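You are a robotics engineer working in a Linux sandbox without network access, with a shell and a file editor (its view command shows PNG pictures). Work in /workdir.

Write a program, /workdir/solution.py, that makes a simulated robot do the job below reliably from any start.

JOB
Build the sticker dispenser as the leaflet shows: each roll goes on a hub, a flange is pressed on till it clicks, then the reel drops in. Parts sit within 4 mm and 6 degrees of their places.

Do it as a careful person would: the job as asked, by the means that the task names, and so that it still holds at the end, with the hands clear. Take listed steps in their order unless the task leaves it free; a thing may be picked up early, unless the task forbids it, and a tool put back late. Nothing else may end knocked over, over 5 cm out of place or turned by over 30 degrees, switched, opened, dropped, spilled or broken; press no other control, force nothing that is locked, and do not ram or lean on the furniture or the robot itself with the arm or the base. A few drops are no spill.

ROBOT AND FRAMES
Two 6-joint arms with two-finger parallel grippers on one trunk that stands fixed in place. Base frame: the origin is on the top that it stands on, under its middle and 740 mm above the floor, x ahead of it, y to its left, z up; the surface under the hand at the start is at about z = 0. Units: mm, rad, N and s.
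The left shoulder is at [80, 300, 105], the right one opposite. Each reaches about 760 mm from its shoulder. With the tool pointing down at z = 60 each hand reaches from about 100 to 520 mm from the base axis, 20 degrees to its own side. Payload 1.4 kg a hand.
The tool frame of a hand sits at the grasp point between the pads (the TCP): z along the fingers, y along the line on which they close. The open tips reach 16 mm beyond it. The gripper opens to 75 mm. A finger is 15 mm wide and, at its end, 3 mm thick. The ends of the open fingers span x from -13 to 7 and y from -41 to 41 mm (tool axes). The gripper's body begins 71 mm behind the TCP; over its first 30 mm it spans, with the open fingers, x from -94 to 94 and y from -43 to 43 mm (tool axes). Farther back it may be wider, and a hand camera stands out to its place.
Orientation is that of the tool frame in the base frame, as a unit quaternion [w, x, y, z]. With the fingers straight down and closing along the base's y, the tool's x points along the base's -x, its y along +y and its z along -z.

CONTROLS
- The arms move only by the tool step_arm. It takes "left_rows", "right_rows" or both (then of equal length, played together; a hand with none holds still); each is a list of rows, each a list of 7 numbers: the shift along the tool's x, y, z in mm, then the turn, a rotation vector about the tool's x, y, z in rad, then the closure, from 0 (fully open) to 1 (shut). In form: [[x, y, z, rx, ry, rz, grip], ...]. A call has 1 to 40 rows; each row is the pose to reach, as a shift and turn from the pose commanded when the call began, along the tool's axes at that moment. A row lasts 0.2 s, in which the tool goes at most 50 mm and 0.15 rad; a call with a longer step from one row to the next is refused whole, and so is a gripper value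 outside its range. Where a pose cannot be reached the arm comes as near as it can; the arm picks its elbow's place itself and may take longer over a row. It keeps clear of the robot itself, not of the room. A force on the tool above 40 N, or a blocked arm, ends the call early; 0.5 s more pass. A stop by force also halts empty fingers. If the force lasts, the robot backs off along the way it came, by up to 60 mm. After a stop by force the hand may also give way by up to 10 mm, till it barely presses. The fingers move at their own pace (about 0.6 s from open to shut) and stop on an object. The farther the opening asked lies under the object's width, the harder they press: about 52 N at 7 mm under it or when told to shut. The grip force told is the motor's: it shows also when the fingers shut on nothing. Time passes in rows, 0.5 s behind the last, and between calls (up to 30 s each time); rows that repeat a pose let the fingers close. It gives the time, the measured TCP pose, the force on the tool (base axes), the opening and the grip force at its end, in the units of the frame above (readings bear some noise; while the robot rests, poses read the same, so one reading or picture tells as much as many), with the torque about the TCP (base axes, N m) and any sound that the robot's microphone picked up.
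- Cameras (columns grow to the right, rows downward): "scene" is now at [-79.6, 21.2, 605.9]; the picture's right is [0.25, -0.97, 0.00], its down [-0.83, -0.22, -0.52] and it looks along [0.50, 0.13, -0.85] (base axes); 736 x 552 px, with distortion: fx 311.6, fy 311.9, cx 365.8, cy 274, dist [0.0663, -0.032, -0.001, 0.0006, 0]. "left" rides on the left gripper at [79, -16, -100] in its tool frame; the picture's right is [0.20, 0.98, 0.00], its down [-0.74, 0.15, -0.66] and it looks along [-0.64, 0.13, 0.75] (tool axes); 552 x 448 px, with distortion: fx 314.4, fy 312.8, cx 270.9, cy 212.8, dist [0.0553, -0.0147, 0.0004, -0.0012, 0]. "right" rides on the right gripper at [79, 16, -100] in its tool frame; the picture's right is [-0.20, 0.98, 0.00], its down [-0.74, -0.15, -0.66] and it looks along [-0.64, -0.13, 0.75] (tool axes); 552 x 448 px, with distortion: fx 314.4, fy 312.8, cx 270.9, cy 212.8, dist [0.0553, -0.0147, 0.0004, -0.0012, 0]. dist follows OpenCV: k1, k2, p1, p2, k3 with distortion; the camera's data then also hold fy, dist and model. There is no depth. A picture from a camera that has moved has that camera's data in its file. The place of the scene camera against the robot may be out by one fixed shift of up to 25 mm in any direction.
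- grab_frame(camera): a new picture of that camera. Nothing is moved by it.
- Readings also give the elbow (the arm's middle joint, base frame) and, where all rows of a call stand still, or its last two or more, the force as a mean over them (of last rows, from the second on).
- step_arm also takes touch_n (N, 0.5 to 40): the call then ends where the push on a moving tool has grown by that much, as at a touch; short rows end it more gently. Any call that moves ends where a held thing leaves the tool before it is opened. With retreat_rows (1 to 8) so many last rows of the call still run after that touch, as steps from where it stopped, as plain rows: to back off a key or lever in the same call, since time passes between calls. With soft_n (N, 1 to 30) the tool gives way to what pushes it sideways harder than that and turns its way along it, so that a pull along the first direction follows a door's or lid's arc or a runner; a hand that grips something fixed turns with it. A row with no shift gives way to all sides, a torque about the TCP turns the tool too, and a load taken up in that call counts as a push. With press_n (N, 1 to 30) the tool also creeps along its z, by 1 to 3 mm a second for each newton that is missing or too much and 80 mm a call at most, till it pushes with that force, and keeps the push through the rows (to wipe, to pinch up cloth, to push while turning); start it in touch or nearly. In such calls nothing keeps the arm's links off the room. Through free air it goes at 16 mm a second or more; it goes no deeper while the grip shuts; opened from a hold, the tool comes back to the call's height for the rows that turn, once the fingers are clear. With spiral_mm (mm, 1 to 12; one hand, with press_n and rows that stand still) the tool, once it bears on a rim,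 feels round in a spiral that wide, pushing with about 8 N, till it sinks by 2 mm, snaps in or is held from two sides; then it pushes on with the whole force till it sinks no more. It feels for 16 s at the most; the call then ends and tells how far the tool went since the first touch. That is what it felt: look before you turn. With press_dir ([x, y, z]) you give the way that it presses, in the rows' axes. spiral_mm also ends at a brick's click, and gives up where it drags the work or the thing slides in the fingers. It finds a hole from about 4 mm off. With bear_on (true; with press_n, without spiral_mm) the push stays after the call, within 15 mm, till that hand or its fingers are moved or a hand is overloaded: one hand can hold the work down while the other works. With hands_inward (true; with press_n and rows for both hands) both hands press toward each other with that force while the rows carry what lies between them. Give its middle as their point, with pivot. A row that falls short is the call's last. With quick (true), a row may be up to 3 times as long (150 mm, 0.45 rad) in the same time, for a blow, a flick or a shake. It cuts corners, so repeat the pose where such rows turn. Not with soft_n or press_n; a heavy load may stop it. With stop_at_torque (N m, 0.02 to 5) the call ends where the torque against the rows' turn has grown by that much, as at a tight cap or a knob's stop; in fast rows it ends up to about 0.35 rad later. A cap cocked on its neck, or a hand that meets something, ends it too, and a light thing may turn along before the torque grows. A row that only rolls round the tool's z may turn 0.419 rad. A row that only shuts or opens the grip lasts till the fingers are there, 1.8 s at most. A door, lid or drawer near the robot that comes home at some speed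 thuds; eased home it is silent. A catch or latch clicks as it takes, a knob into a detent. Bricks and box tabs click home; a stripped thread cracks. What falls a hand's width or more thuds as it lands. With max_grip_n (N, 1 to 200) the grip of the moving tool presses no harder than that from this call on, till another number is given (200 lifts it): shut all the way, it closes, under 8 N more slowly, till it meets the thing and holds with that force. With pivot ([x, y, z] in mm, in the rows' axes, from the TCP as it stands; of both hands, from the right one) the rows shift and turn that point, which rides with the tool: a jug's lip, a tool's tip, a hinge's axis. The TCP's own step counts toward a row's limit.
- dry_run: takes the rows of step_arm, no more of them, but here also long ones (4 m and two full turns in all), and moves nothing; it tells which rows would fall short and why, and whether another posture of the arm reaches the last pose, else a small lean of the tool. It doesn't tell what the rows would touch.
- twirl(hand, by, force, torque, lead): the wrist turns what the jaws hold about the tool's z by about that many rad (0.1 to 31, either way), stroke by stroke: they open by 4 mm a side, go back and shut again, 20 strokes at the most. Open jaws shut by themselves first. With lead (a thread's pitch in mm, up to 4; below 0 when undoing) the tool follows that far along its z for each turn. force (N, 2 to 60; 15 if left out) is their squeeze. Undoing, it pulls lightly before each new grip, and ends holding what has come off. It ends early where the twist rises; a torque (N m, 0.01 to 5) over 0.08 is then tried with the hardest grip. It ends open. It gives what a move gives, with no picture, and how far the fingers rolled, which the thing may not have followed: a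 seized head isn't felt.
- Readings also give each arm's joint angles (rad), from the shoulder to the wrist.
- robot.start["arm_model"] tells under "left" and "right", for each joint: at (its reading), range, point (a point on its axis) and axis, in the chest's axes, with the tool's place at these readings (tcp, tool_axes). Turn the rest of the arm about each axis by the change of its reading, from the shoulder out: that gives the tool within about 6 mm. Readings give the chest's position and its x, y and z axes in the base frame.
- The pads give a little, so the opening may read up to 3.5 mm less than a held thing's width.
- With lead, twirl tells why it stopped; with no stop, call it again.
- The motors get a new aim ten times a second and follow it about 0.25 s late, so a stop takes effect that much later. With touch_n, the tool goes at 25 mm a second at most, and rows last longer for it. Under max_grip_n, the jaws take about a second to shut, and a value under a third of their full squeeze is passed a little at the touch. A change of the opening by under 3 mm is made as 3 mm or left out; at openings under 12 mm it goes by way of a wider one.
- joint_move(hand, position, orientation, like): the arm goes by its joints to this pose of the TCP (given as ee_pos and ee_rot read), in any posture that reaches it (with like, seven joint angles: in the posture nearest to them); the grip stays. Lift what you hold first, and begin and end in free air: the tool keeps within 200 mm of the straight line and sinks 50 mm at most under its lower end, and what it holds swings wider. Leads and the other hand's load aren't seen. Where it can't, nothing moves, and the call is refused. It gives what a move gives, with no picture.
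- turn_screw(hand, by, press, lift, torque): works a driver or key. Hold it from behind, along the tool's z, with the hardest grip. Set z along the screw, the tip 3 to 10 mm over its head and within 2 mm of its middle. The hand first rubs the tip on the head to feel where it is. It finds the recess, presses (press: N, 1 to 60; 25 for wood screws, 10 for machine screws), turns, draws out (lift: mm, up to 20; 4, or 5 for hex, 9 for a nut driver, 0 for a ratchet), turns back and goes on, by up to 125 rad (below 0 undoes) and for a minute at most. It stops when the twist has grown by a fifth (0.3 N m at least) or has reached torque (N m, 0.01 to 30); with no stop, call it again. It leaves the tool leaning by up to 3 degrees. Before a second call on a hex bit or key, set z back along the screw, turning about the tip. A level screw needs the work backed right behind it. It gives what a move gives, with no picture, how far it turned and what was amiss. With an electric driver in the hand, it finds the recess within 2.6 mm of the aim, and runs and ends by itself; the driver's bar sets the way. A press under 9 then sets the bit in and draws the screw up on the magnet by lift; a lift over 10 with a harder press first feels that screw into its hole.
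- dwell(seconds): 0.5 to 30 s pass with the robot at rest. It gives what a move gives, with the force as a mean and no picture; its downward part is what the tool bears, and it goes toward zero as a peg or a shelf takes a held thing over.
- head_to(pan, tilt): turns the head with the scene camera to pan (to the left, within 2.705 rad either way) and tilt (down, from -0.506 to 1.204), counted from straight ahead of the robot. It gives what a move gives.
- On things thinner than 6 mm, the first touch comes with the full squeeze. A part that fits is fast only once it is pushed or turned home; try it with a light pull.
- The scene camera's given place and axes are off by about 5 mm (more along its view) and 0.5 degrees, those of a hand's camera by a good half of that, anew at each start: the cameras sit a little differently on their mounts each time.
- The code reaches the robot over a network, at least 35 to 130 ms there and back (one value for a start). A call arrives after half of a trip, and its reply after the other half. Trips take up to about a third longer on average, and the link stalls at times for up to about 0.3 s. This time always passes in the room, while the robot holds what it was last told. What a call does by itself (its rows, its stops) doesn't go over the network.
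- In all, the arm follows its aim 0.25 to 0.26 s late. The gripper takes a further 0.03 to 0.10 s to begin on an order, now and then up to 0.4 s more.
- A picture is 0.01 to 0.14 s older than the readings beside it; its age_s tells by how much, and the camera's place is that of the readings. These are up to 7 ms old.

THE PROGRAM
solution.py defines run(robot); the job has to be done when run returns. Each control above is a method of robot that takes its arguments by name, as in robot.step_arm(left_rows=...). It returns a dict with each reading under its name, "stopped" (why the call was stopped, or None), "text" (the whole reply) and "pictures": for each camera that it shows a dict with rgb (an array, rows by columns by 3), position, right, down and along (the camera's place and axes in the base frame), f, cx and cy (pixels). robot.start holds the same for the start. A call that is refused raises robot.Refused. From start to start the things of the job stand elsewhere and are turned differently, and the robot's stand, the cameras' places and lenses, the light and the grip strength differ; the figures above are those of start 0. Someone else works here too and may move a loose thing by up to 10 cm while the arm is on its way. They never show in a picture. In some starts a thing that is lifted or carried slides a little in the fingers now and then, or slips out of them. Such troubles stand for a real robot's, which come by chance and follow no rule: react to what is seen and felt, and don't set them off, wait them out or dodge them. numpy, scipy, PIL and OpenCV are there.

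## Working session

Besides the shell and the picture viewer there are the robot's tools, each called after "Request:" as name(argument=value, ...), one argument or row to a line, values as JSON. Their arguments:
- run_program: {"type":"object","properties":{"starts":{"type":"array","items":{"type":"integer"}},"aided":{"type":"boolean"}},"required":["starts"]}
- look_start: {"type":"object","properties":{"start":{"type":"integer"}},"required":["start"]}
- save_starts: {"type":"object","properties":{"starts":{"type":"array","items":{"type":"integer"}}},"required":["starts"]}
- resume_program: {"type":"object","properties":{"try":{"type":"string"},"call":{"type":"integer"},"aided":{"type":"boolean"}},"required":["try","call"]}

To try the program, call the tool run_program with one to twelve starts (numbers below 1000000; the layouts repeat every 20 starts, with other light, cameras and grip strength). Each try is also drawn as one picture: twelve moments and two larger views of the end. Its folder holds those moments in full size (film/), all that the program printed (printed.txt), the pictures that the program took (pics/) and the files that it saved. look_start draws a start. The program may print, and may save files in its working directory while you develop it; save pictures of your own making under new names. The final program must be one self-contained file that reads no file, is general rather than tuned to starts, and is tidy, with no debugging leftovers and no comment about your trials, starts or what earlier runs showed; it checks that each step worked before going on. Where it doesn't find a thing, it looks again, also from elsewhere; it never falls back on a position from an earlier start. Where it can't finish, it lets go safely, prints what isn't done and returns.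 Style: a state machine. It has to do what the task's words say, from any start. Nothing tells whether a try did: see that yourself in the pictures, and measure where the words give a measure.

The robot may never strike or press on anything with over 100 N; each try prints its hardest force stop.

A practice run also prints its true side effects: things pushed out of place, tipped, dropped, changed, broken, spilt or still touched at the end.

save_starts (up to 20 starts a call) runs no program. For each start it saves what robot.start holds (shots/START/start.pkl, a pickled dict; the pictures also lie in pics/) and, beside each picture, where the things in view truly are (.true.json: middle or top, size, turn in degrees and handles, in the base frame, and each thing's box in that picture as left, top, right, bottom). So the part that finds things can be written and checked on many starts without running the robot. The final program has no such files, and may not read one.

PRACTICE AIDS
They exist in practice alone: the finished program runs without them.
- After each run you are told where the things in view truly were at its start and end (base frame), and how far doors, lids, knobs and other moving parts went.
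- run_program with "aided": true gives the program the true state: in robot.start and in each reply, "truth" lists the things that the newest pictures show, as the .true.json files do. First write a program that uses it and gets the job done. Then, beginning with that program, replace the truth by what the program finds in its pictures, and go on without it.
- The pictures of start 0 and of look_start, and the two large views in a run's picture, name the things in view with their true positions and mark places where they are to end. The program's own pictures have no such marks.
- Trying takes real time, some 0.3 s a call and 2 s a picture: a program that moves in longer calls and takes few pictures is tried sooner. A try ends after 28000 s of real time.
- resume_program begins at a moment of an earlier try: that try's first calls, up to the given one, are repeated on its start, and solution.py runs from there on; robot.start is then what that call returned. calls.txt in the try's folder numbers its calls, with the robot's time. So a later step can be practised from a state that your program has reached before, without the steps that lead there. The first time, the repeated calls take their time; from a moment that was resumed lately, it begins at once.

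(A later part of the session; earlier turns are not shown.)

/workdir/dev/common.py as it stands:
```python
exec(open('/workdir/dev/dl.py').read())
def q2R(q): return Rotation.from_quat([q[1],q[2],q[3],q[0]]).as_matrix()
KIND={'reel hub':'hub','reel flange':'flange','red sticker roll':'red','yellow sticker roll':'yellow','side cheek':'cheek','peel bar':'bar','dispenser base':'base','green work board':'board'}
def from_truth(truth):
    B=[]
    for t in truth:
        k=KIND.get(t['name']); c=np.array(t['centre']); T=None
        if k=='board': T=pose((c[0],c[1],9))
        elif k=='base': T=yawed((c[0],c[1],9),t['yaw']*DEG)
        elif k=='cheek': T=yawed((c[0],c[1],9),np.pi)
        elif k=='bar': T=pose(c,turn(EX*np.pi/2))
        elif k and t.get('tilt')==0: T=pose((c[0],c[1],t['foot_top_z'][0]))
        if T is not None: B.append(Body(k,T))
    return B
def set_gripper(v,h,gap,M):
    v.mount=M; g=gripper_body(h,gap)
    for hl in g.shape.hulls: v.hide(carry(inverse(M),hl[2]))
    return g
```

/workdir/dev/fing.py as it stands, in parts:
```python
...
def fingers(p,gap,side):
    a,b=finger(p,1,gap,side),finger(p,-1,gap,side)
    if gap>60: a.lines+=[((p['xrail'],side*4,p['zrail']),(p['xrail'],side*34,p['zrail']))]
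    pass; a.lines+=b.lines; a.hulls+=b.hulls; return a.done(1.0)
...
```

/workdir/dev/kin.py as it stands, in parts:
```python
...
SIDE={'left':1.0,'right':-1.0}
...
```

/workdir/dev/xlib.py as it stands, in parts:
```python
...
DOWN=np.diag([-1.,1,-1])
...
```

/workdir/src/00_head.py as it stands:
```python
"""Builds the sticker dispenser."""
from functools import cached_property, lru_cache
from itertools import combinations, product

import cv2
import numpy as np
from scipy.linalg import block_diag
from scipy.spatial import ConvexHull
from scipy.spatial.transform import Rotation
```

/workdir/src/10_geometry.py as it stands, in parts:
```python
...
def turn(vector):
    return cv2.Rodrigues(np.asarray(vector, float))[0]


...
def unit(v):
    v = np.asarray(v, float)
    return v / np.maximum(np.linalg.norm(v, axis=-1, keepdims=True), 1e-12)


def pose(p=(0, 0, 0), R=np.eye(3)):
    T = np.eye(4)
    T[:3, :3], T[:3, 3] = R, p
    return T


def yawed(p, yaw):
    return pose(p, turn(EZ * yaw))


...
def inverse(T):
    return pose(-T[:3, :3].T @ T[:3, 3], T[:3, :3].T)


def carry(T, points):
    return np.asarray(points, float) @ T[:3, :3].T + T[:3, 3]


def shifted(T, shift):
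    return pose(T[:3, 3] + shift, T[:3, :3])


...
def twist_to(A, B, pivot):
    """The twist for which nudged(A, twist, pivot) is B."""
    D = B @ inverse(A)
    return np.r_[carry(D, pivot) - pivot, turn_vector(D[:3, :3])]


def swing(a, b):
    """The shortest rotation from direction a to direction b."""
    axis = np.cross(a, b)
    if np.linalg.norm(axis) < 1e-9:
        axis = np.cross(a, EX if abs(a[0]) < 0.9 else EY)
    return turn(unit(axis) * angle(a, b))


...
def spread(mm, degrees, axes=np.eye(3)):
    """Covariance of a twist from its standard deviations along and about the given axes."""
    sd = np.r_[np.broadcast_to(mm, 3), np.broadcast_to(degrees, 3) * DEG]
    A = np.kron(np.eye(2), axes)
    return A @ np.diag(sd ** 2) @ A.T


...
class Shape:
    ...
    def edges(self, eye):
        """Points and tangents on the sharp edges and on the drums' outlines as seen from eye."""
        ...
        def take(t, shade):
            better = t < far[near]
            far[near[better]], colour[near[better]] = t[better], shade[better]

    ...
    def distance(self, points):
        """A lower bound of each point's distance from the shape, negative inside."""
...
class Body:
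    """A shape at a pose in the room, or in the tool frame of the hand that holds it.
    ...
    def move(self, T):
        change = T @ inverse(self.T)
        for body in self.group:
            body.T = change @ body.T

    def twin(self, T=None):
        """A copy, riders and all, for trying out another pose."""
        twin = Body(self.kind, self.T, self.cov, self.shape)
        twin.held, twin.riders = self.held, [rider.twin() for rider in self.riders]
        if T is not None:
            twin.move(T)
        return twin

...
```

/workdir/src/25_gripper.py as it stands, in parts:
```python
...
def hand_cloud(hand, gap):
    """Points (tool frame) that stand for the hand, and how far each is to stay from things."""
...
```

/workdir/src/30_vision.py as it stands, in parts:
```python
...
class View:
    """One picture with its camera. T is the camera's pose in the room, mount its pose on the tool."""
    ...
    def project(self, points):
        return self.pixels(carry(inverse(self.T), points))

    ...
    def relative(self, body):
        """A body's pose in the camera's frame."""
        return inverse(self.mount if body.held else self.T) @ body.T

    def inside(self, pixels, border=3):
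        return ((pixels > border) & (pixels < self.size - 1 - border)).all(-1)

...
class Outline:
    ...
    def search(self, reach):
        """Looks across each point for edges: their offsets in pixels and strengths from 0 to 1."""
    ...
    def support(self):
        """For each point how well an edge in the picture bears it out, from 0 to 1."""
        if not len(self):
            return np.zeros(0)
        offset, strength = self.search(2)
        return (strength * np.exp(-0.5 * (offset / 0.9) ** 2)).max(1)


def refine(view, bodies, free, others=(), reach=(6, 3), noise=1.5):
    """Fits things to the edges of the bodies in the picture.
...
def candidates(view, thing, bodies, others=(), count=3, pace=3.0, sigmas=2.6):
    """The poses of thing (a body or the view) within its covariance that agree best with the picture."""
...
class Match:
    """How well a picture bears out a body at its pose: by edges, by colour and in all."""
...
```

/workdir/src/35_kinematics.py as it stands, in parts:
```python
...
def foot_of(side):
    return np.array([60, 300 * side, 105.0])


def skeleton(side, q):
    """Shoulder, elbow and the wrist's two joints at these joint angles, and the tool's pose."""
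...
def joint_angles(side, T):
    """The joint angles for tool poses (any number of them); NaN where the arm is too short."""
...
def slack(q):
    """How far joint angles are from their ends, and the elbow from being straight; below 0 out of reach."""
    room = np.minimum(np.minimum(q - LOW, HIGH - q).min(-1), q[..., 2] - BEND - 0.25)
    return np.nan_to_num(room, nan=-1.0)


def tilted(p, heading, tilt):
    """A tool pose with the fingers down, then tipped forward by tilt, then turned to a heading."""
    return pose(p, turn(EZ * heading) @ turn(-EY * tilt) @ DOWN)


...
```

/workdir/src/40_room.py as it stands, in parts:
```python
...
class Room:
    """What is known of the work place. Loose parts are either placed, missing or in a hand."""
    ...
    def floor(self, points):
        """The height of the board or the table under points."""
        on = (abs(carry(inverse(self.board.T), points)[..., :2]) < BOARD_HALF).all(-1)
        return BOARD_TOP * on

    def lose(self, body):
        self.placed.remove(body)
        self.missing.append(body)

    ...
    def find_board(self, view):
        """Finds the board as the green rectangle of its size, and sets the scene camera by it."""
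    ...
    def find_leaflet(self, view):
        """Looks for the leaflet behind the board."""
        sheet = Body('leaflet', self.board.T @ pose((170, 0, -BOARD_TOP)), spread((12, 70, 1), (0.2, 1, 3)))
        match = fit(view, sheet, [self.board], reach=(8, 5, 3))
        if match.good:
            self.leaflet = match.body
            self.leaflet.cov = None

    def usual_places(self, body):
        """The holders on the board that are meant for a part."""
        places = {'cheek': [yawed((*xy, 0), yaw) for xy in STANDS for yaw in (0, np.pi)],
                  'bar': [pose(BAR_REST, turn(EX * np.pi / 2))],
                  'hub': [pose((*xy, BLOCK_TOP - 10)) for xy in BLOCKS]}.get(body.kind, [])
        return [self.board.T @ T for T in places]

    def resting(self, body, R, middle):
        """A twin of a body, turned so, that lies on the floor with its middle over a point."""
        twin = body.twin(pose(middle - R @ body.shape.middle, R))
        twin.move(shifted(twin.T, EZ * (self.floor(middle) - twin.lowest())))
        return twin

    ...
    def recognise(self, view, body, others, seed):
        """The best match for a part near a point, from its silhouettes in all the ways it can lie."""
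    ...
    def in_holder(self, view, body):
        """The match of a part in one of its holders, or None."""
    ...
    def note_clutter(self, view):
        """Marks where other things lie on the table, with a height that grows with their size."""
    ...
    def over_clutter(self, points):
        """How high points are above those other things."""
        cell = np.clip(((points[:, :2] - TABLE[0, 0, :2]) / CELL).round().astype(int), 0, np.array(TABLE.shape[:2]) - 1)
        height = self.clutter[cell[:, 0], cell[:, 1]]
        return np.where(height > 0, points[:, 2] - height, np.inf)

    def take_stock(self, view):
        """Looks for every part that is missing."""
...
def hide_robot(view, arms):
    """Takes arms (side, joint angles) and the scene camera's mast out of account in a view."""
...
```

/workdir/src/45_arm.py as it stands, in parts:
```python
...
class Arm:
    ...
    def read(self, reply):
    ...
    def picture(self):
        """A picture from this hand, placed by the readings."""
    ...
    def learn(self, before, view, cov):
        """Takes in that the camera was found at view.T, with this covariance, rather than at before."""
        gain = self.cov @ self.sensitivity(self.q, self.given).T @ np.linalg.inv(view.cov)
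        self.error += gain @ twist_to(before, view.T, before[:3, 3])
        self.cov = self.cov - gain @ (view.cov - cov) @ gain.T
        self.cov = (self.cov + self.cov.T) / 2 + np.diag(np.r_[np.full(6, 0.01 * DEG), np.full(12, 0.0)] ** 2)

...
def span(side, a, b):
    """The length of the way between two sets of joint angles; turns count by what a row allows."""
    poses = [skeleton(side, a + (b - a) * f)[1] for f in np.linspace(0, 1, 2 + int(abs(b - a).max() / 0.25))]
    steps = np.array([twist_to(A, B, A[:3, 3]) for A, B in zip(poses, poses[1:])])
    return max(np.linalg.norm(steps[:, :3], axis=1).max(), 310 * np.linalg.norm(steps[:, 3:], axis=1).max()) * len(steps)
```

View /workdir/pics/leaf.png

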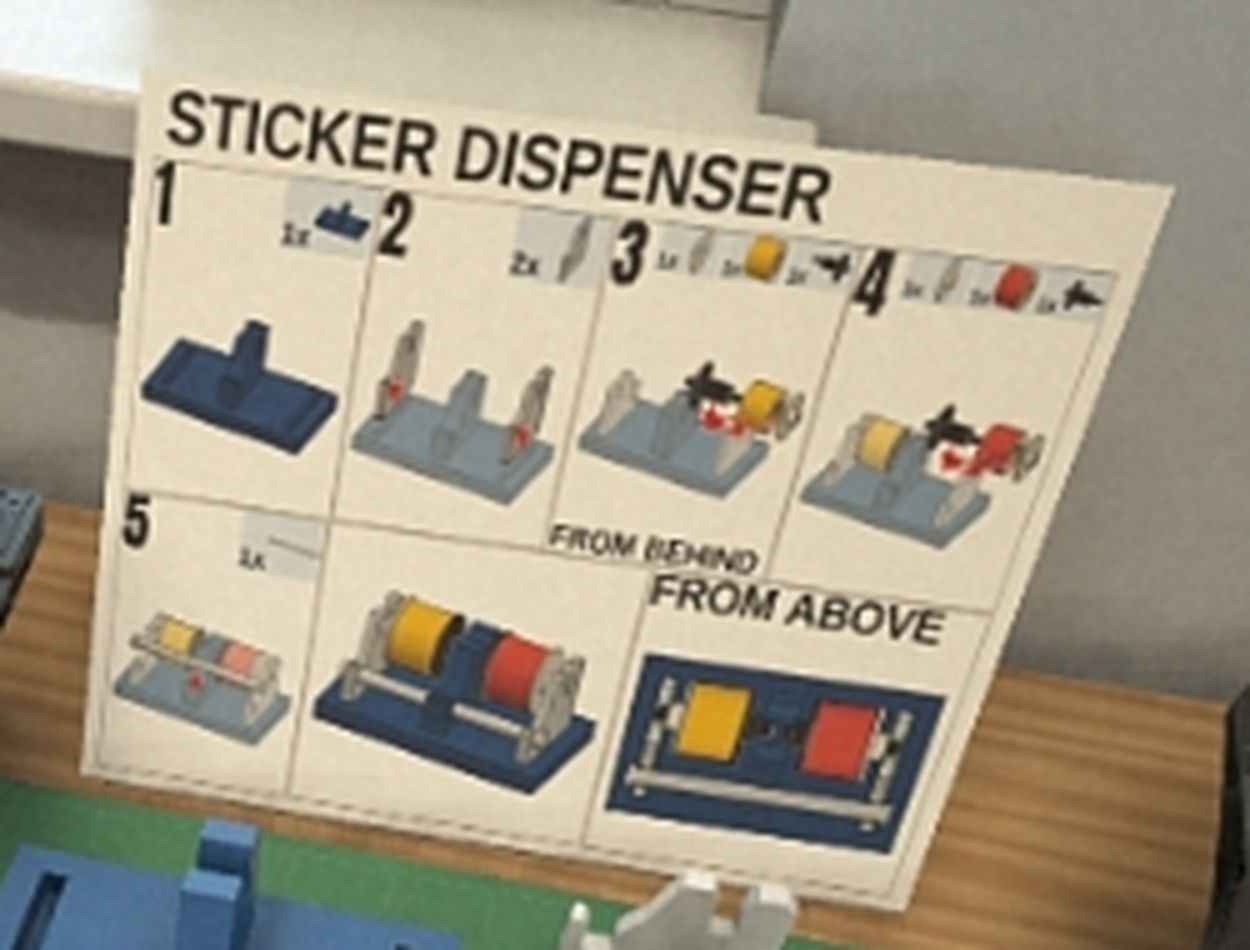

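```bash
cd /workdir && cat > src/50_planner.py <<'E'
# ---------------------------------------------------------------- grasps

class Grasp:
    """A part's pose in the tool frame: one of its points between the pads, its top leaning towards the camera."""

    def __init__(self, point, lean, width, spin=0, depth=7.0, cost=0.0, firm=True):
        R = turn(-EY * lean * DEG) @ DOWN @ turn(EZ * spin * DEG)
        self.T, self.width, self.cost, self.firm = pose(EZ * depth - R @ point, R), width, cost, firm
        self.lean = lean


def roll_grasps():
    return [Grasp((0, 0, 21), lean, 54) for lean in range(-84, 85, 12)]


GRASPS = {
    'yellow': roll_grasps(), 'red': roll_grasps(),
    'hub': [Grasp((0, 0, 52), lean, 24) for lean in range(-120, 121, 12)],
    'reel': [Grasp((0, 0, 43), s * lean, 54) for lean in (36, 42, 48, 54, 66, 78, 90, 102, 114, 126, 138) for s in (1, -1)],
    'flange': [Grasp((0, 0, 3.8), lean, 20, depth=TIP + 5.5 * np.tan(abs(lean) * DEG), cost=abs(lean + 6) / 25)
               for lean in (-18, -12, -6, 0, 8)],
    'bar': [Grasp((0, 0, at), lean, 11, depth=9, cost=at / 100) for at in (30, 47) for lean in (60, 75, 90, 105, 120)],
    'cheek': [Grasp((0, 2, 57), lean, 10, spin) for lean in range(-48, 49, 12) for spin in (90, -90)]
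    + [Grasp((0, 34.3, 64), lean, 21, spin, depth=13, cost=2) for lean in (-50, -42, 42, 50) for spin in (0, 180)],
}


def grasps_for(part):
    return GRASPS['reel' if part.riders else part.kind]


@lru_cache(maxsize=None)
def symmetries(kind):
    """The poses in which a part looks as it does in its own frame."""
    if kind == 'cheek':
        return np.eye(4)[None]
    spins = [yawed((0, 0, 0), a) for a in np.arange(24) * 15 * DEG]
    flip = pose(2 * SHAPES[kind].middle, turn(EX * np.pi))
    return np.array(spins + [T @ flip for T in spins if kind in ('yellow', 'red', 'bar')])


# ---------------------------------------------------------------- planning

def surface(bodies):
    """Points all over some bodies."""
    return np.vstack([carry(body.T, body.shape.edges(eye)[0][k::9])
                      for body in members(bodies) for k, eye in ((0, 999 * EX), (4, 999 * EY))])


def spread_over(poses, points):
    return (points @ poses[:, :3, :3].transpose(0, 2, 1) + poses[:, None, :3, 3]).reshape(-1, 3)


def clearance(obstacles, poses, points, radii, far=20.0):
    """How near some balls on the tool come to the obstacles or the table, at each of the tool's poses."""
    points, radii = spread_over(poses, points), np.tile(radii, len(poses))
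    room = np.minimum(distance(obstacles, points, far + radii), points[:, 2]) - radii
    return room.reshape(len(poses), -1).min(1)


def awkwardness(q):
    """The cost of working at these joint angles; endless where they leave no room to correct."""
    room = slack(q)
    cost = 12 * np.maximum(0.25 - room, 0) + 0.15 * q[..., 5] ** 2 + 0.3 * (q[..., 4] - np.pi / 2) ** 2
    return np.where(room > 0.05, cost, np.inf)


class Stance:
    """A tool pose T at which a part is taken or left. The empty hand comes and goes along its fingers."""

    BACK = 55.0

    def __init__(self, T, cost, opening):
        self.T, self.cost, self.opening = T, cost, opening

    @property
    def hover(self):
        return self.T @ pose((0, 0, -self.BACK))


class Station:
    """A pose of a part, from or to which it goes straight up or down by rise, among some obstacles."""

    def __init__(self, room, part, T, rise, obstacles, taking):
        self.room, self.part, self.rise, self.taking = room, part.twin(T), rise, taking
        self.obstacles = [body for body in obstacles + room.posts
                          if np.linalg.norm(body.centre - self.part.centre) < body.shape.radius + 380]
        self.known = {}

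    def options(self, arm, grasp):
        """The tool's poses for a grasp, the cheapest for the arm first, and the best stance if known."""
        if (arm, grasp) not in self.known:
            poses = self.part.T @ symmetries(self.part.kind) @ inverse(grasp.T)
            ways = np.array([poses, poses @ pose((0, 0, -Stance.BACK)), pose((0, 0, self.rise)) @ poses])
            cost = awkwardness(arm.joints(ways)).max(0) + 1.2 * (1 + poses[:, 2, 2])
            points, radii = hand_cloud(arm.name, grasp.width)
            cost[(poses[:, 2, :3] @ points.T + poses[:, 2, 3:] - radii).min(1) < 1] = np.inf
            order = np.argsort(cost)
            self.known[arm, grasp] = [poses[order], cost[order], None]
        return self.known[arm, grasp]

    def bound(self, arm, grasp):
        _, costs, best = self.options(arm, grasp)
        return best.cost if best else costs[0]

    def stance(self, arm, grasp):
        entry = self.options(arm, grasp)
        if entry[2] is None:
            best = Stance(None, np.inf, 0)
            for T, cost in zip(*entry[:2]):
                if cost >= best.cost - 0.1:
                    break
                for spare, extra in ((20, 0), (11, 1)) if self.taking else ((9, 0),):
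                    opening = min(grasp.width + spare, OPEN)
                    total = cost + extra
                    total += self.crowding(arm, T, grasp.width, opening) if total < best.cost else np.inf
                    best = Stance(T, total, opening) if total < best.cost else best
            entry[2] = best
        return entry[2]

    def crowding(self, arm, T, width, opening):
        """The cost of how near the hand comes to other things on its ways in and out."""
        empty = np.array([T @ pose((0, 0, -back)) for back in (0, 12, 28, Stance.BACK)])
        laden = np.array([shifted(T, EZ * up) for up in np.linspace(0, self.rise, 4)])
        opened, closed = hand_cloud(arm.name, opening), hand_cloud(arm.name, width)
        room = clearance(self.obstacles, empty, *opened).min()
        if room > 1:
            room = min(room, clearance(self.obstacles, laden, *closed).min())
        if room <= 1 or min(clearance(self.part.group, empty, *opened, far=3).min(),
                            clearance(self.part.group, laden[:1], *closed, far=3).min()) < -0.3:
            return np.inf
        cloth = (self.room.over_clutter(carry(T, opened[0])) - opened[1]).min()
        return 8 / room + 0.05 * max(-cloth, 0)


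class Leg:
    """One arm takes a part with one grasp and leaves it elsewhere."""

    def __init__(self, arm, grasp, take, leave):
        self.arm, self.grasp, self.take, self.leave = arm, grasp, take, leave
        self.cost = 3 + grasp.cost + take.cost + leave.cost


def best_leg(arms, grasps, start, end, limit=np.inf):
    """The cheapest leg between two stations, or None if there is none under the limit."""
    def bound(pair):
        return 3 + pair[1].cost + start.bound(*pair) + end.bound(*pair)
    best = None
    for pair in sorted(product(arms, grasps), key=bound):
        if bound(pair) < limit - 0.3 and end.stance(*pair) and bound(pair) < limit - 0.3:
            leg = Leg(*pair, start.stance(*pair), end.stance(*pair))
            if leg.cost < limit:
                best, limit = leg, leg.cost
    return best


def way_clearance(room, arm, path, obstacles):
    """For each set of joint angles, how near the arm and its load come to anything."""
    points, radii = hand_cloud(arm.name, round(arm.gap))
    if arm.load:
        load = surface([arm.load])
        points, radii = np.vstack([points, load]), np.r_[radii, np.zeros(len(load))]
    poses = np.array([arm.pose_at(q) for q in path])
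    links = np.array([skeleton(arm.side, q)[0][2:] for q in path]).reshape(-1, 3)
    cloth = (room.over_clutter(spread_over(poses, points)).reshape(len(path), -1) - radii).min(1)
    return np.min([clearance(obstacles, poses, points, radii, far=30), np.maximum(cloth + 20, 12),
                   distance(obstacles, links, 80).reshape(len(path), -1).min(1) - 45], axis=0)


def route(room, arm, start, goal, obstacles):
    """Joint angles that lead from start to goal with room to spare, or None.

    The arm rises by its shoulder, swings over and comes down again; it may fold up on the way.
    """
    ends = way_clearance(room, arm, [start, goal], obstacles)
    tips = np.array([arm.pose_at(q)[:3, 3] for q in (start, goal)])
    checked = {}

    def spare(a, b):
        key = a.tobytes() + b.tobytes()
        if key not in checked:
            path = np.linspace(a, b, 3 + int(span(arm.side, a, b) / 14))
            away = np.linalg.norm(np.array([arm.pose_at(q)[:3, 3] for q in path])[:, None] - tips, axis=2)
            wanted = np.minimum(25, (ends - 2 + 0.25 * away).min(1))
            checked[key] = (way_clearance(room, arm, path, obstacles) - wanted).min() - 99 * (slack(path[1:]).min() < -0.03)
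        return checked[key]

    rises = sorted(product((0, 0.12, 0.25, 0.42, 0.65), repeat=2), key=sum)
    best = (-9, None)
    for folded, (a, b) in product((False, True), rises):
        corners = [start, start - np.eye(6)[1] * a, goal - np.eye(6)[1] * b, goal]
        if folded:
            corners[2:2] = [np.r_[q[0], FOLDED[1:4], q[4:]] for q in (start, goal)]
        corners = [start] + [q for last, q in zip(corners, corners[1:]) if abs(q - last).max() > 1e-6]
        least = 0.0
        for p, q in zip(corners, corners[1:]):
            least = min(least, spare(p, q)) if least > best[0] else least
        if least > best[0]:
            best = (least, corners[1:])
        if least == 0:
            break
    return best[1]


FOLDED = joint_angles(1, tilted((340, 300, 235), 0, 28 * DEG))
E
cat > dev/layouts.py <<'E'
exec(open('/workdir/dev/common.py').read())
import re,ast
LAY={}
for l in open('/workdir/truth.txt'):
    if l.startswith('---'): cur=int(l.split()[-1]); LAY[cur]=[]; continue
    m=re.match(r'\s+\S+ (.*?) (\[.*?\]) (\[.*?\]|None) (\S+) (\S+) (.*)',l)
    if m: LAY[cur].append((m[1],np.array(ast.literal_eval(m[2])),ast.literal_eval(m[4]),ast.literal_eval(m[5])))
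class FakeArm:
    def __init__(s,name): s.name=name; s.side=SIDE[name]; s.load=None; s.gap=75; s.q=FOLDED.copy()
    def joints(s,T): return joint_angles(s.side,T)
    def pose_at(s,q): return skeleton(s.side,q)[1]
def make_room(n,seed=0):
    rng=np.random.default_rng(seed); R=Room(); v=LAY[n]
    b=[x for x in v if 'board' in x[0]][0][1]; R.board=Body('board',pose((b[0],b[1],9)))
    lf=[x for x in v if 'leaflet' in x[0]][0][1]; R.leaflet=Body('leaflet',pose((lf[0]-85,lf[1],0)))
    for name,c,yaw,tilt in sorted(v,key=lambda x:'hub' in x[0]):
        k=KIND.get(name)
        if k in(None,'board'): continue
        body=next(m for m in R.missing if m.kind==k); R.missing.remove(body)
        if k=='base': T=yawed((c[0],c[1],9),yaw*DEG)
        elif k=='cheek': T=yawed((c[0],c[1],9),np.pi)
        elif k=='bar': T=pose(c,turn(EX*np.pi/2))
        else:
            d=np.abs(c[:2]-b[:2])-BOARD_HALF; i=d.argmax(); h=np.arctan2(*(np.eye(2)[i]*np.sign(c[i]-b[i]))[::-1])
            best=None
            for h in ([h] if k!='hub' else rng.permutation(24)*15*DEG):
                Rm=turn(EZ*h)@turn(EY*tilt*DEG); T=pose(c-Rm@body.shape.middle,Rm)
                dd=distance(members(R.bodies),surface([body.twin(T)])).min()
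                if best is None or dd>best[0]+0.5: best=(dd,T)
            T=best[1]
        body.T=T; body.inspected=True; R.placed.append(body)
    return R
E
cat > dev/p1.py <<'E'
exec(open('/workdir/dev/layouts.py').read())
arms=[FakeArm('left'),FakeArm('right')]
def leg(R,part,T,rise,extra=(),start=None):
    ob=[b for b in members(R.bodies) if b not in part.group]+list(extra)
    t=time.time()
    l=best_leg(arms,grasps_for(part),Station(R,part,part.T if start is None else start,25,ob,True),Station(R,part,T,rise,ob,False))
    return ('%s%d:%.0f'%(l.arm.name[0],l.grasp.lean,l.cost) if l else '--')
for n in map(int,sys.argv[1:]):
    R=make_room(n); t0=time.time(); of=lambda k:[b for b in R.placed if b.kind==k]; base=of('base')[0]
    o=f'{n} cheek '+' '.join(leg(R,c,base.T@pose((s*SLOT,0,6)),26) for c in of('cheek') for s in(-1,1))
    for c,s in zip(of('cheek'),(-1,1)): c.T=base.T@pose((s*SLOT,0,6))
    blocks=R.usual_places(of('hub')[0]); hubs=of('hub')
    for h in hubs:
        R.placed=[b for b in R.placed if b.kind!='hub']+[h]
        o+=' | hub '+' '.join(leg(R,h,B,22) for B in blocks)
    R.placed=[b for b in R.placed if b.kind!='hub']
    for B in blocks:
        hub=Body('hub',B); o+=' ||'
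        for k in('yellow','red'): o+=' '+k[0].upper()+' '+leg(R,of(k)[0],B@pose((0,0,22)),76,[hub])
        roll=Body('red',B@pose((0,0,22)))
        o+=' F '+' '.join(leg(R,f,B@pose((0,0,66)),34,[hub,roll]) for f in of('flange'))
        hub.riders=[roll,Body('flange',B@pose((0,0,66)))]
        o+=' reel '+' '.join(leg(R,hub,base.T@pose((3*s,18,64.6),turn(EY*s*np.pi/2)),36) for s in(-1,1))
    reels=[hub.twin(base.T@pose((3*s,18,64.6),turn(EY*s*np.pi/2))) for s in(-1,1)]
    o+=' bar '+leg(R,of('bar')[0],base.T@pose((0,-30,39),turn(EY*np.pi/2)),30,members(reels))
    print(o,'%.1fs'%(time.time()-t0))
E
python3 dev/p1.py $(seq 0 19)
```

```text
0 cheek l-12:6 l-12:7 l-36:5 l-36:5 | hub l-24:4 l-12:4 | hub r-12:4 l-24:4 || Y r-12:5 R l-24:5 F r-12:7 reel l48:6 r48:6 || Y -- R l-12:4 F -- reel l48:6 -- bar r75:6 2.8s
1 cheek l-24:7 l-12:6 r-24:4 l-42:8 | hub l-36:5 l-48:5 | hub r-12:4 l-24:4 || Y r-12:5 R l-24:5 F l-18:8 r-12:7 reel r48:6 l54:6 || Y -- R l-12:4 F l-12:7 l-12:7 reel -- l48:6 bar -- 4.1s
2 cheek l-36:5 -- r-24:4 r-24:4 | hub r-12:4 r-12:4 | hub -- -- || Y r-24:4 R r-12:4 F r-18:8 r-12:7 reel -- r54:8 || Y r-24:4 R r-12:4 F r-18:8 r-12:7 reel l48:6 -- bar r90:6 4.5sTraceback (most recent call last):
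  File "/workdir/dev/p1.py", line 9, in <module>
    R=make_room(n); t0=time.time(); of=lambda k:[b for b in R.placed if b.kind==k]; base=of('base')[0]
  File "<string>", line 15, in make_room
IndexError: list index out of range
```

```bash
cd /workdir && sed -i "s/lf=\[x for x in v if 'leaflet' in x\[0\]\]\[0\]\[1\]/lf=([x[1] for x in v if 'leaflet' in x[0]]+[b+[255,0,0]])[0]/" dev/layouts.py && python3 dev/p1.py $(seq 3 19)
```

```text
3 cheek l0:7 -- l-24:4 l-24:4 | hub l-12:4 l-12:4 | hub l-12:4 l-12:4 || Y l-24:5 R l-12:4 F l-12:7 l-12:7 reel l48:6 r36:7 || Y l-24:5 R l-12:4 F l-12:7 l-12:7 reel l48:6 -- bar l90:6 3.8sTraceback (most recent call last):
  File "/workdir/dev/p1.py", line 19, in <module>
    for k in('yellow','red'): o+=' '+k[0].upper()+' '+leg(R,of(k)[0],B@pose((0,0,22)),76,[hub])
                                                            ~~~~~^^^
IndexError: list index out of range
```

```bash
cd /workdir && sed -i "s/o+=' '+k\[0\].upper()+' '+leg(R,of(k)\[0\],B@pose((0,0,22)),76,\[hub\])/o+=' '+k[0].upper()+' '+' '.join(leg(R,r,B@pose((0,0,22)),76,[hub]) for r in of(k))/" dev/p1.py && python3 dev/p1.py $(seq 4 19)
```

```text
4 cheek l0:8 l0:8 l-24:4 l-24:4 | hub l-12:4 l-12:4 | hub l-12:4 l-12:4 || Y l-12:5 R  F l-12:7 l-12:7 reel l54:8 r48:6 || Y l-12:5 R  F l-12:7 l-12:7 reel l54:7 -- bar l90:6 3.2s
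5 cheek l-12:6 l-24:6 r-42:8 r-42:8 | hub l-36:4 l-12:4 | hub l48:11 l48:9 || Y r-24:5 R r-24:5 F -- r-12:7 reel l48:8 r48:6 || Y r-48:5 R l-12:4 F l-12:7 -- reel l54:6 -- bar r90:6 4.2s
6 cheek l-12:6 l-24:6 -- -- | hub l-36:4 l-12:4 | hub r-12:4 l-36:4 || Y r-12:4 R l-36:5 F -- r-12:7 reel l48:8 r48:6 || Y r-48:5 R l-12:4 F l-12:7 l-18:8 reel l48:6 r48:8 bar r90:6 3.6s
7 cheek l-24:6 l-12:6 r-24:4 l-42:10 | hub l-36:4 l-36:4 | hub r-12:4 l-24:4 || Y r-12:4 R l-24:5 F r-12:7 reel r48:6 l48:6 || Y l-48:6 R l-12:4 F l-12:7 reel -- l54:6 bar -- 3.3s
8 cheek l-12:6 l-24:6 r-42:8 r-42:8 | hub -- -- | hub -- l60:10 || Y r-12:4 R l-36:5 F -- r-12:7 reel l42:8 r42:7 || Y r-48:6 R l-12:4 F l-12:7 l-12:6 reel l48:6 r48:8 bar r90:6 4.0s
9 cheek l-12:6 l-12:7 l-36:5 l-36:5 | hub l-24:4 l-12:4 | hub r-12:4 l-24:4 || Y r-12:4 R l-24:5 F r-12:7 reel l48:6 r48:6 || Y l-48:6 R l-12:4 F -- reel l48:6 -- bar r75:6 2.7s
10 cheek l-24:6 l-12:5 r-36:5 r-24:4 | hub l-24:4 l-12:4 | hub r-12:4 l-24:4 || Y r-12:4 R l-24:5 F l-18:7 r-12:7 reel -- l48:6 || Y l-36:5 R l-12:4 F l-12:7 l-12:7 reel -- l48:6 bar l75:6 4.1s
11 cheek l-12:6 l-24:6 r-42:8 r-42:8 | hub l-36:4 l-12:4 | hub r-12:4 l-36:4 || Y r-12:4 R l-36:5 F -- r-12:7 reel l48:8 r42:6 || Y r-48:5 R l-12:4 F l-12:7 l-18:7 reel l48:6 r48:8 bar r90:6 3.9s
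12 cheek l-12:6 l-12:6 r-24:4 r48:7 | hub l-24:4 l-12:4 | hub -- -- || Y r-12:4 R l-24:5 F l-18:7 r-12:7 reel r48:6 l54:6 || Y l-36:5 R l-12:4 F l-12:7 -- reel -- l42:7 bar r60:7 3.0s
13 cheek r-42:9 -- r-24:4 r-24:4 | hub r-12:4 r-12:4 | hub r-12:4 r-12:4 || Y r-24:5 R r-36:5 F r-12:7 r-12:7 reel -- -- || Y r-24:5 R l-24:5 F r-12:7 r-12:7 reel l36:7 -- bar r90:6 3.6s
14 cheek l-12:6 l-12:7 l-36:5 l-36:5 | hub l-24:4 l-12:4 | hub r-12:4 l-24:4 || Y r-36:5 R l-24:5 F l-18:8 r-12:6 reel l48:6 r48:6 || Y -- R l-12:4 F l-12:7 l-18:8 reel l48:8 -- bar r75:6 3.3s
15 cheek l-12:6 l-24:7 -- -- | hub l-24:4 l-12:4 | hub r-12:4 l-24:4 || Y r-12:4 R l-24:5 F l-18:7 r-12:7 reel r48:6 -- || Y r-48:5 R l-12:5 F l-12:7 l-18:8 reel l48:6 -- bar l60:7 3.5s
16 cheek l-48:5 -- r-24:5 r-24:5 | hub r-12:4 r-12:4 | hub r-12:4 r-12:4 || Y r-12:4 R r-36:5 F r-12:7 r-12:7 reel -- r54:7 || Y r-12:4 R r-36:5 F r-12:7 r-12:7 reel l48:6 r54:7 bar r90:6 4.0s
17 cheek l-42:10 l-42:10 r-36:5 r-36:5 | hub r-36:4 l-12:4 | hub r-12:4 r-36:4 || Y r-12:4 R l-36:6 F -- r-12:6 reel r36:8 l48:8 || Y r-48:5 R l-12:4 F l-12:7 -- reel r48:8 l48:6 bar r60:8 3.3s
18 cheek l-12:6 l-36:6 r-42:8 r-42:8 | hub l-36:4 l-12:4 | hub r-12:4 l-36:4 || Y r-12:4 R l-36:5 F -- r-12:6 reel l48:8 r48:6 || Y r-48:5 R l-12:4 F l-12:7 l-18:9 reel l48:6 r48:8 bar r90:6 3.6s
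19 cheek l-12:6 l12:8 l-36:5 l-36:6 | hub l-24:4 l-12:4 | hub r-12:4 l-24:4 || Y r-12:4 R l-24:5 F l-18:7 r-12:7 reel l48:6 r48:6 || Y -- R l-12:4 F l-12:7 l-12:7 reel l48:6 -- bar l90:6 3.5s
```

```bash
cd /workdir && df -h . | tail -1 && ls runs/007_start11/pics | head -5 && head -5 runs/007_start11/calls.txt | cut -c1-250 && python3 - <<'E'
import re
s=open('src/50_planner.py').read()
s=s.replace("BACK = 55.0","BACK = 36.0").replace("for back in (0, 12, 28, Stance.BACK)","for back in (0, 10, 22, Stance.BACK)")
s=s.replace('''    def __init__(self, point, lean, width, spin=0, depth=7.0, cost=0.0, firm=True):
        R = turn(-EY * lean * DEG) @ DOWN @ turn(EZ * spin * DEG)
        self.T, self.width, self.cost, self.firm = pose(EZ * depth - R @ point, R), width, cost, firm
        self.lean = lean
''','''    def __init__(self, point, lean, width, spin=0, depth=7.0, cost=0.0):
        R = turn(-EY * lean * DEG) @ DOWN @ turn(EZ * spin * DEG)
        self.T, self.lean, self.width, self.cost = pose(EZ * depth - R @ point, R), lean, width, cost

    def as_held(self, T):
        grasp = copy(self)
        grasp.T = T
        return grasp
''')
s=s.replace('''    def bound(pair):
        return 3 + pair[1].cost + start.bound(*pair) + end.bound(*pair)
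    best = None
    for pair in sorted(product(arms, grasps), key=bound):
''','''    def bound(pair):
        first, second = (start, end) if len(start.known) > len(end.known) else (end, start)
        cost = 3 + pair[1].cost + first.bound(*pair)
        return cost + second.bound(*pair) if cost < limit else np.inf
    best = None
    for pair in sorted(product(arms, grasps), key=bound):
''')
s=s.replace('''FOLDED = joint_angles(1, tilted((340, 300, 235), 0, 28 * DEG))
''','''def viewpoint(room, arm, point, obstacles):
    """Joint angles at which the hand's camera sees a point from well above, and their cost."""
    heading = np.arctan2(*(point - foot_of(arm.side))[1::-1])
    poses, costs = [], []
    for away, tilt, off, roll in product((215, 260, 330), range(-15, 50, 15), (20, 32), (0, -35, 35, -70, 70)):
        R = tilted(point, heading, tilt * DEG)[:3, :3] @ turn(EZ * roll * DEG)
        ray = R @ [-np.sin(off * DEG), 0.15 * arm.side * np.sin(off * DEG), np.cos(off * DEG)]
        poses.append(pose(point - away * ray - R @ arm.mount[:3, 3], R))
        costs.append(away / 60 + 3 * abs(ray[2] + 0.8) + 99 * (poses[-1][2, 3] < 135))
    angles = arm.joints(np.array(poses))
    costs = np.array(costs) + awkwardness(angles)
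    for k in np.argsort(costs)[:40]:
        eye = (poses[k] @ arm.mount)[:3, 3]
        sight = np.linspace(eye, point + 45 * unit(eye - point), 25)
        if (costs[k] < 50 and way_clearance(room, arm, [angles[k]], obstacles)[0] > 22
                and distance(room.posts + room.placed, sight).min() > 0):
            return angles[k], costs[k]
    return None, np.inf


def free_spots(room, part, count=9):
    """Places on the board or in front of it, well apart, with room for a part."""
    local = list(product((-195, -95, -50, -5, 40, 85), range(-295, 296, 30), [0]))
    points = carry(room.board.T, local)
    points[:, 2] = room.floor(points)
    others = [body for body in members(room.bodies) + room.posts if body not in part.group]
    free = np.min([distance(others, points + EZ * z + 0, 200) for z in (10,)], axis=0)
    return points, free


FOLDED = joint_angles(1, tilted((340, 300, 235), 0, 28 * DEG))
PARKED = np.r_[-1.35, FOLDED[1:]]
''')
open('src/50_planner.py','w').write(s)
s=open('src/00_head.py').read()
s=s.replace("from functools","from copy import copy\nfrom functools")
open('src/00_head.py','w').write(s)
E
python3 dev/p1.py 5 6 11 13 15 17
```

```text
/dev/vda        252G  1.9G   80G   3% /
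000_left.json
000_left.png
000_right.json
000_right.png
000_scene.json
1 1.3 s joint_move
2 2.6 s joint_move
3 3.6 s joint_move
4 4.7 s joint_move
5 5.5 s step_arm
5 cheek l-12:5 l-24:5 r-42:8 r-42:8 | hub l-36:4 l0:4 | hub l48:11 l48:9 || Y r-24:5 R r-24:5 F -- r-6:7 reel l48:8 r48:6 || Y r-48:5 R l-12:4 F l-6:7 -- reel l54:6 -- bar r90:6 5.3s
6 cheek l-12:5 l-24:5 -- r-12:7 | hub l-36:4 l-12:4 | hub r0:4 l-36:4 || Y r-12:4 R l-36:5 F -- r-6:7 reel l48:8 r48:6 || Y r-48:5 R l-12:4 F l-6:7 l-18:8 reel l54:6 r48:8 bar r90:6 4.7s
11 cheek l-12:5 l-24:5 r-42:8 r-12:7 | hub l-36:4 l0:4 | hub r-12:4 l-36:4 || Y r-12:4 R l-36:5 F -- r-6:7 reel l48:8 r48:6 || Y r-48:5 R l-12:4 F l-6:7 l-18:7 reel l48:6 r54:8 bar r90:6 4.3s
13 cheek r-42:8 -- r-24:4 r-24:4 | hub r-12:4 r-12:4 | hub r-12:4 r-12:4 || Y r-24:5 R r-36:5 F r-6:7 r-6:7 reel -- -- || Y r-24:5 R l-24:5 F r-12:7 r-12:7 reel l36:6 -- bar r90:6 4.4s
15 cheek l-12:5 l-24:6 -- -- | hub l-24:4 l0:4 | hub r0:4 l-24:4 || Y r-12:4 R l-24:5 F l-18:7 r-6:7 reel r48:6 -- || Y r-48:5 R l-12:5 F l-6:7 l-18:8 reel l48:6 -- bar l60:7 5.1s
17 cheek l-42:10 l-12:6 r-24:4 r-36:5 | hub r-36:4 l0:4 | hub r-12:4 r-36:4 || Y r-12:4 R l-36:6 F -- r-6:6 reel r36:8 l48:8 || Y r-48:5 R l-12:4 F l-6:7 -- reel r48:8 l48:6 bar r60:7 3.9s
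```

```bash
cd /workdir && python3 - <<'E'
s=open('src/50_planner.py').read()
a=s.index('def free_spots'); b=s.index('FOLDED = joint')
s=s[:a]+'''def free_spots(room, part, count=8):
    """Level places on the board or in front of it, well apart, with room for a part."""
    points = carry(room.board.T, list(product((-200, -85, -50, -15, 20, 55, 85), range(-285, 286, 15), [0])))
    points[:, 2] = room.floor(points)
    others = [body for body in members(room.placed) if body not in part.group]
    holders = carry(room.board.T, [(*xy, 0) for xy in BLOCKS + STANDS + [(BAR_REST[0], y) for y in (-70, 70)]])
    free = np.min([distance(others, points + EZ * 8, 110), distance(room.posts, points, 170) - 60,
                   np.linalg.norm(points[:, None] - holders, axis=2).min(1) - 24], axis=0)
    free[(room.over_clutter(points) < 0) | (points[:, 0] < 130)] = 0
    spots = []
    while len(spots) < count and free.max() > 0.6 * part.shape.radius + 16:
        spots.append(points[free.argmax()])
        free[np.linalg.norm(points - spots[-1], axis=1) < 75] = 0
    return spots


'''+s[b:]
open('src/50_planner.py','w').write(s)
E
cat > src/55_seats.py <<'E'
# ---------------------------------------------------------------- where the parts belong

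class Seat:
    """A place for a part: a pose on a holder, which it enters straight from above by depth.

    tip is the point of the part that has to meet the holder's mouth, and play how nearly.
    """

    def __init__(self, holder, relative, depth=0.0, tip=(0, 0, 0), play=2.0, fall=0.0, cost=0.0):
        self.holder, self.relative, self.depth, self.tip = holder, relative, depth, np.array(tip, float)
        self.play, self.fall, self.cost = play, fall, cost

    @property
    def T(self):
        return self.holder.T @ self.relative

    def nearest(self, part, T):
        """The seated pose of a part that is nearest to a pose of it."""
        seated = self.T @ symmetries(part.kind)
        seated = seated[np.einsum('nij,ij->n', seated[:, :3, :3], T[:3, :3]).argmax()]
        if part.kind == 'cheek':
            return seated
        return pose(seated[:3, 3], swing(T[:3, 2], seated[:3, 2]) @ T[:3, :3])

    def offset(self, part):
        """By how many mm and degrees a part is off this seat."""
        twist = twist_to(self.nearest(part, part.T), part.T, part.centre)
        return np.linalg.norm(twist[:3]), np.linalg.norm(twist[3:]) / DEG

    def holds(self, part, mm=3.0, degrees=5.0):
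        return all(np.array(self.offset(part)) < (mm, degrees))

    def let_go_higher(self, fall):
        seat = copy(self)
        seat.fall, seat.cost = fall, self.cost + 0.3 * fall
        return seat


def cheek_seats(base):
    return [Seat(base, pose((s * SLOT, 0, SLOT_FLOOR)), depth=PLATE - SLOT_FLOOR, play=0.5) for s in (-1, 1)]


def block_seats(board):
    return [Seat(board, pose((*xy, BLOCK_TOP - 10)), depth=10, play=0.5) for xy in BLOCKS]


def roll_seat(hub):
    return Seat(hub, pose((0, 0, ROLL_SEAT)), depth=HUB_LENGTH - ROLL_SEAT, play=1.2)


def flange_seat(hub):
    return Seat(hub, pose((0, 0, FLANGE_SEAT)), depth=HUB_LENGTH - FLANGE_SEAT, play=0.4)


def reel_seat(base, colour):
    s = {'yellow': -1, 'red': 1}[colour]
    return Seat(base, pose((3 * s, 18, 64.5), turn(EY * s * np.pi / 2)), depth=24, tip=(0, 0, 44), play=0.6)


def bar_seat(base):
    return Seat(base, pose((0, -30, 39), turn(EY * np.pi / 2)), depth=16, play=1.0)


def rests(room, part):
    """Where a part can be put down for a while, the safest first."""
    tilt, headings = {'hub': (38.2, 8), 'cheek': (0, 8), 'bar': (90, 4)}.get(part.kind, (0, 1))
    seats = []
    for spot, k in product(free_spots(room, part), range(headings)):
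        twin = room.resting(part, turn(EZ * k * 2 * np.pi / headings) @ turn(EY * tilt * DEG), spot)
        seats.append(Seat(room.board, inverse(room.board.T) @ twin.T, cost=2))
    return seats
E
cat > src/60_eyes.py <<'E'
# ---------------------------------------------------------------- keeping track of things

def lock(view, bodies, others):
    """Sets a camera's pose by bodies whose places are known."""
    home, best = view.T, (0.0, view.T)
    for T in candidates(view, view, bodies, others):
        view.T = T
        outline, _ = refine(view, bodies, {view: home}, others, reach=(6, 3), noise=2.5)
        best = max(best, ((outline.support() - 0.25).sum(), view.T), key=lambda entry: entry[0])
    view.T = best[1]
    return best[0] > 0


def widened(body, mm, degrees):
    twin = body.twin()
    twin.cov = body.cov + spread(mm, degrees)
    return twin


class Eyes:
    """Keeps the model of the room and the arms' errors in step with the pictures."""

    def __init__(self, robot, room, arms):
        self.robot, self.room, self.arms = robot, room, arms
        self.scene_shift, self.scene_turn = np.zeros(3), np.eye(4)

    def overview(self, picture=None):
        """Takes in a picture of the scene camera."""
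        room, view = self.room, View(picture or self.robot.grab_frame(camera='scene')['pictures']['scene'])
        given, view.T = view.T, shifted(view.T @ self.scene_turn, self.scene_shift)
        hide_robot(view, [(arm.side, arm.q) for arm in self.arms])
        if room.board:
            view.cov = spread(2, 0.25)
            lock(view, [room.board] + [body for body in room.placed if body.inspected], room.bodies)
        else:
            room.find_board(view)
        if room.board:
            self.scene_shift = view.centre - given[:3, 3]
            self.scene_turn = pose(R=given[:3, :3].T @ view.T[:3, :3])
            if not room.leaflet:
                room.find_leaflet(view)
            for body in list(room.placed):
                self.glance(view, body)
            room.take_stock(view)
            room.note_clutter(view)

    def glance(self, view, body):
        """Checks from afar that a part is still where it was."""
        others = [other for other in self.room.bodies if other is not body]
        if Match(view, body, others).seen > 0.5:
            match = fit(view, widened(body, 2, 2), others, [body.T], reach=(4, 3))
            if not match.good:
                self.relocate(view, body, match)
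            elif np.linalg.norm(match.body.centre - body.centre) > 8:
                self.room.put(body, match)
                body.inspected = False

    def relocate(self, view, body, poor):
        """Looks around for a part that a picture does not bear out."""
        match = self.room.search(view, body, body.centre)
        if match and match.score > poor.score:
            self.room.put(body, match)
            body.inspected = False
        elif poor.colour < 0.35 and poor.seen > 0.55:
            self.room.lose(body)

    def look(self, arm):
        """Takes in a picture of a hand's camera. Returns the parts that it bears out."""
        room, view = self.room, arm.picture()
        hide_robot(view, [(other.side, other.q) for other in self.arms if other is not arm])
        expected = view.T
        lock(view, [room.board] + [body for body in room.placed if body.inspected or body.kind == 'base'],
             room.bodies + view.load)
        seen = [arm.load] if arm.load and self.check_load(view, arm.load) else []
        seen += [body for body in list(room.placed) if self.check(view, body)]
        room.take_stock(view)
        for body in members(seen):
            body.cov = body.cov + spread(0.12, 0.12)
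        free = {view: expected, **{body: body.T for body in members(seen)}}
        _, covs = refine(view, [room.board] + seen, free, room.bodies + view.load, reach=(3, 2))
        arm.learn(expected, view, covs.pop(view))
        for body, cov in covs.items():
            body.cov = cov
        return seen

    def check(self, view, body):
        """Brings a part's pose up to date. Says whether it can be used to set the camera."""
        room = self.room
        others = [other for other in room.bodies if other is not body] + view.load
        if not (view.relative(body)[2, 3] > 0 and view.inside(view.project(body.centre), -250)):
            return False
        now = Match(view, body, others)
        near = np.linalg.norm(body.centre - view.centre) < 400
        if now.seen < 0.3 or not near:
            return body.inspected and near and now.seen > 0.08 and now.edges > 0.3
        if body.inspected and now.good and now.edges > 0.55:
            return True
        matches = [fit(view, widened(body, 3, 3), others)]
        if not body.inspected and body.kind != 'base' and now.seen > 0.5:
            matches += [room.recognise(view, body, others, body.centre), room.in_holder(view, body)]
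        match = max([match for match in matches if match], key=lambda match: match.score)
        if body.inspected and now.good and match.score < now.score + 0.15 * abs(now.score):
            return True
        if not match.good:
            self.relocate(view, body, match)
            return False
        if body.inspected or match.seen > 0.55:
            room.put(body, match)
            body.cov, body.inspected = match.cov + spread(0.7, 0.3), True
        return body.inspected

    def check_load(self, view, load):
        """Follows a part that may have slid in the fingers."""
        others = self.room.bodies + view.load[:1]
        now = Match(view, load, others)
        if now.good and now.edges > 0.55:
            load.cov = load.cov + spread((0.3, 0, 0.3), (0, 0.5, 0))
            return True
        match = fit(view, widened(load, (5, 0.5, 5), (1, 8, 1)), others)
        if match.score > now.score + 0.1 * abs(now.score):
            load.move(match.T)
            load.cov, now = match.cov + spread(0.3, 0.5), match
        return now.good
E
```

```text
(no output)
```

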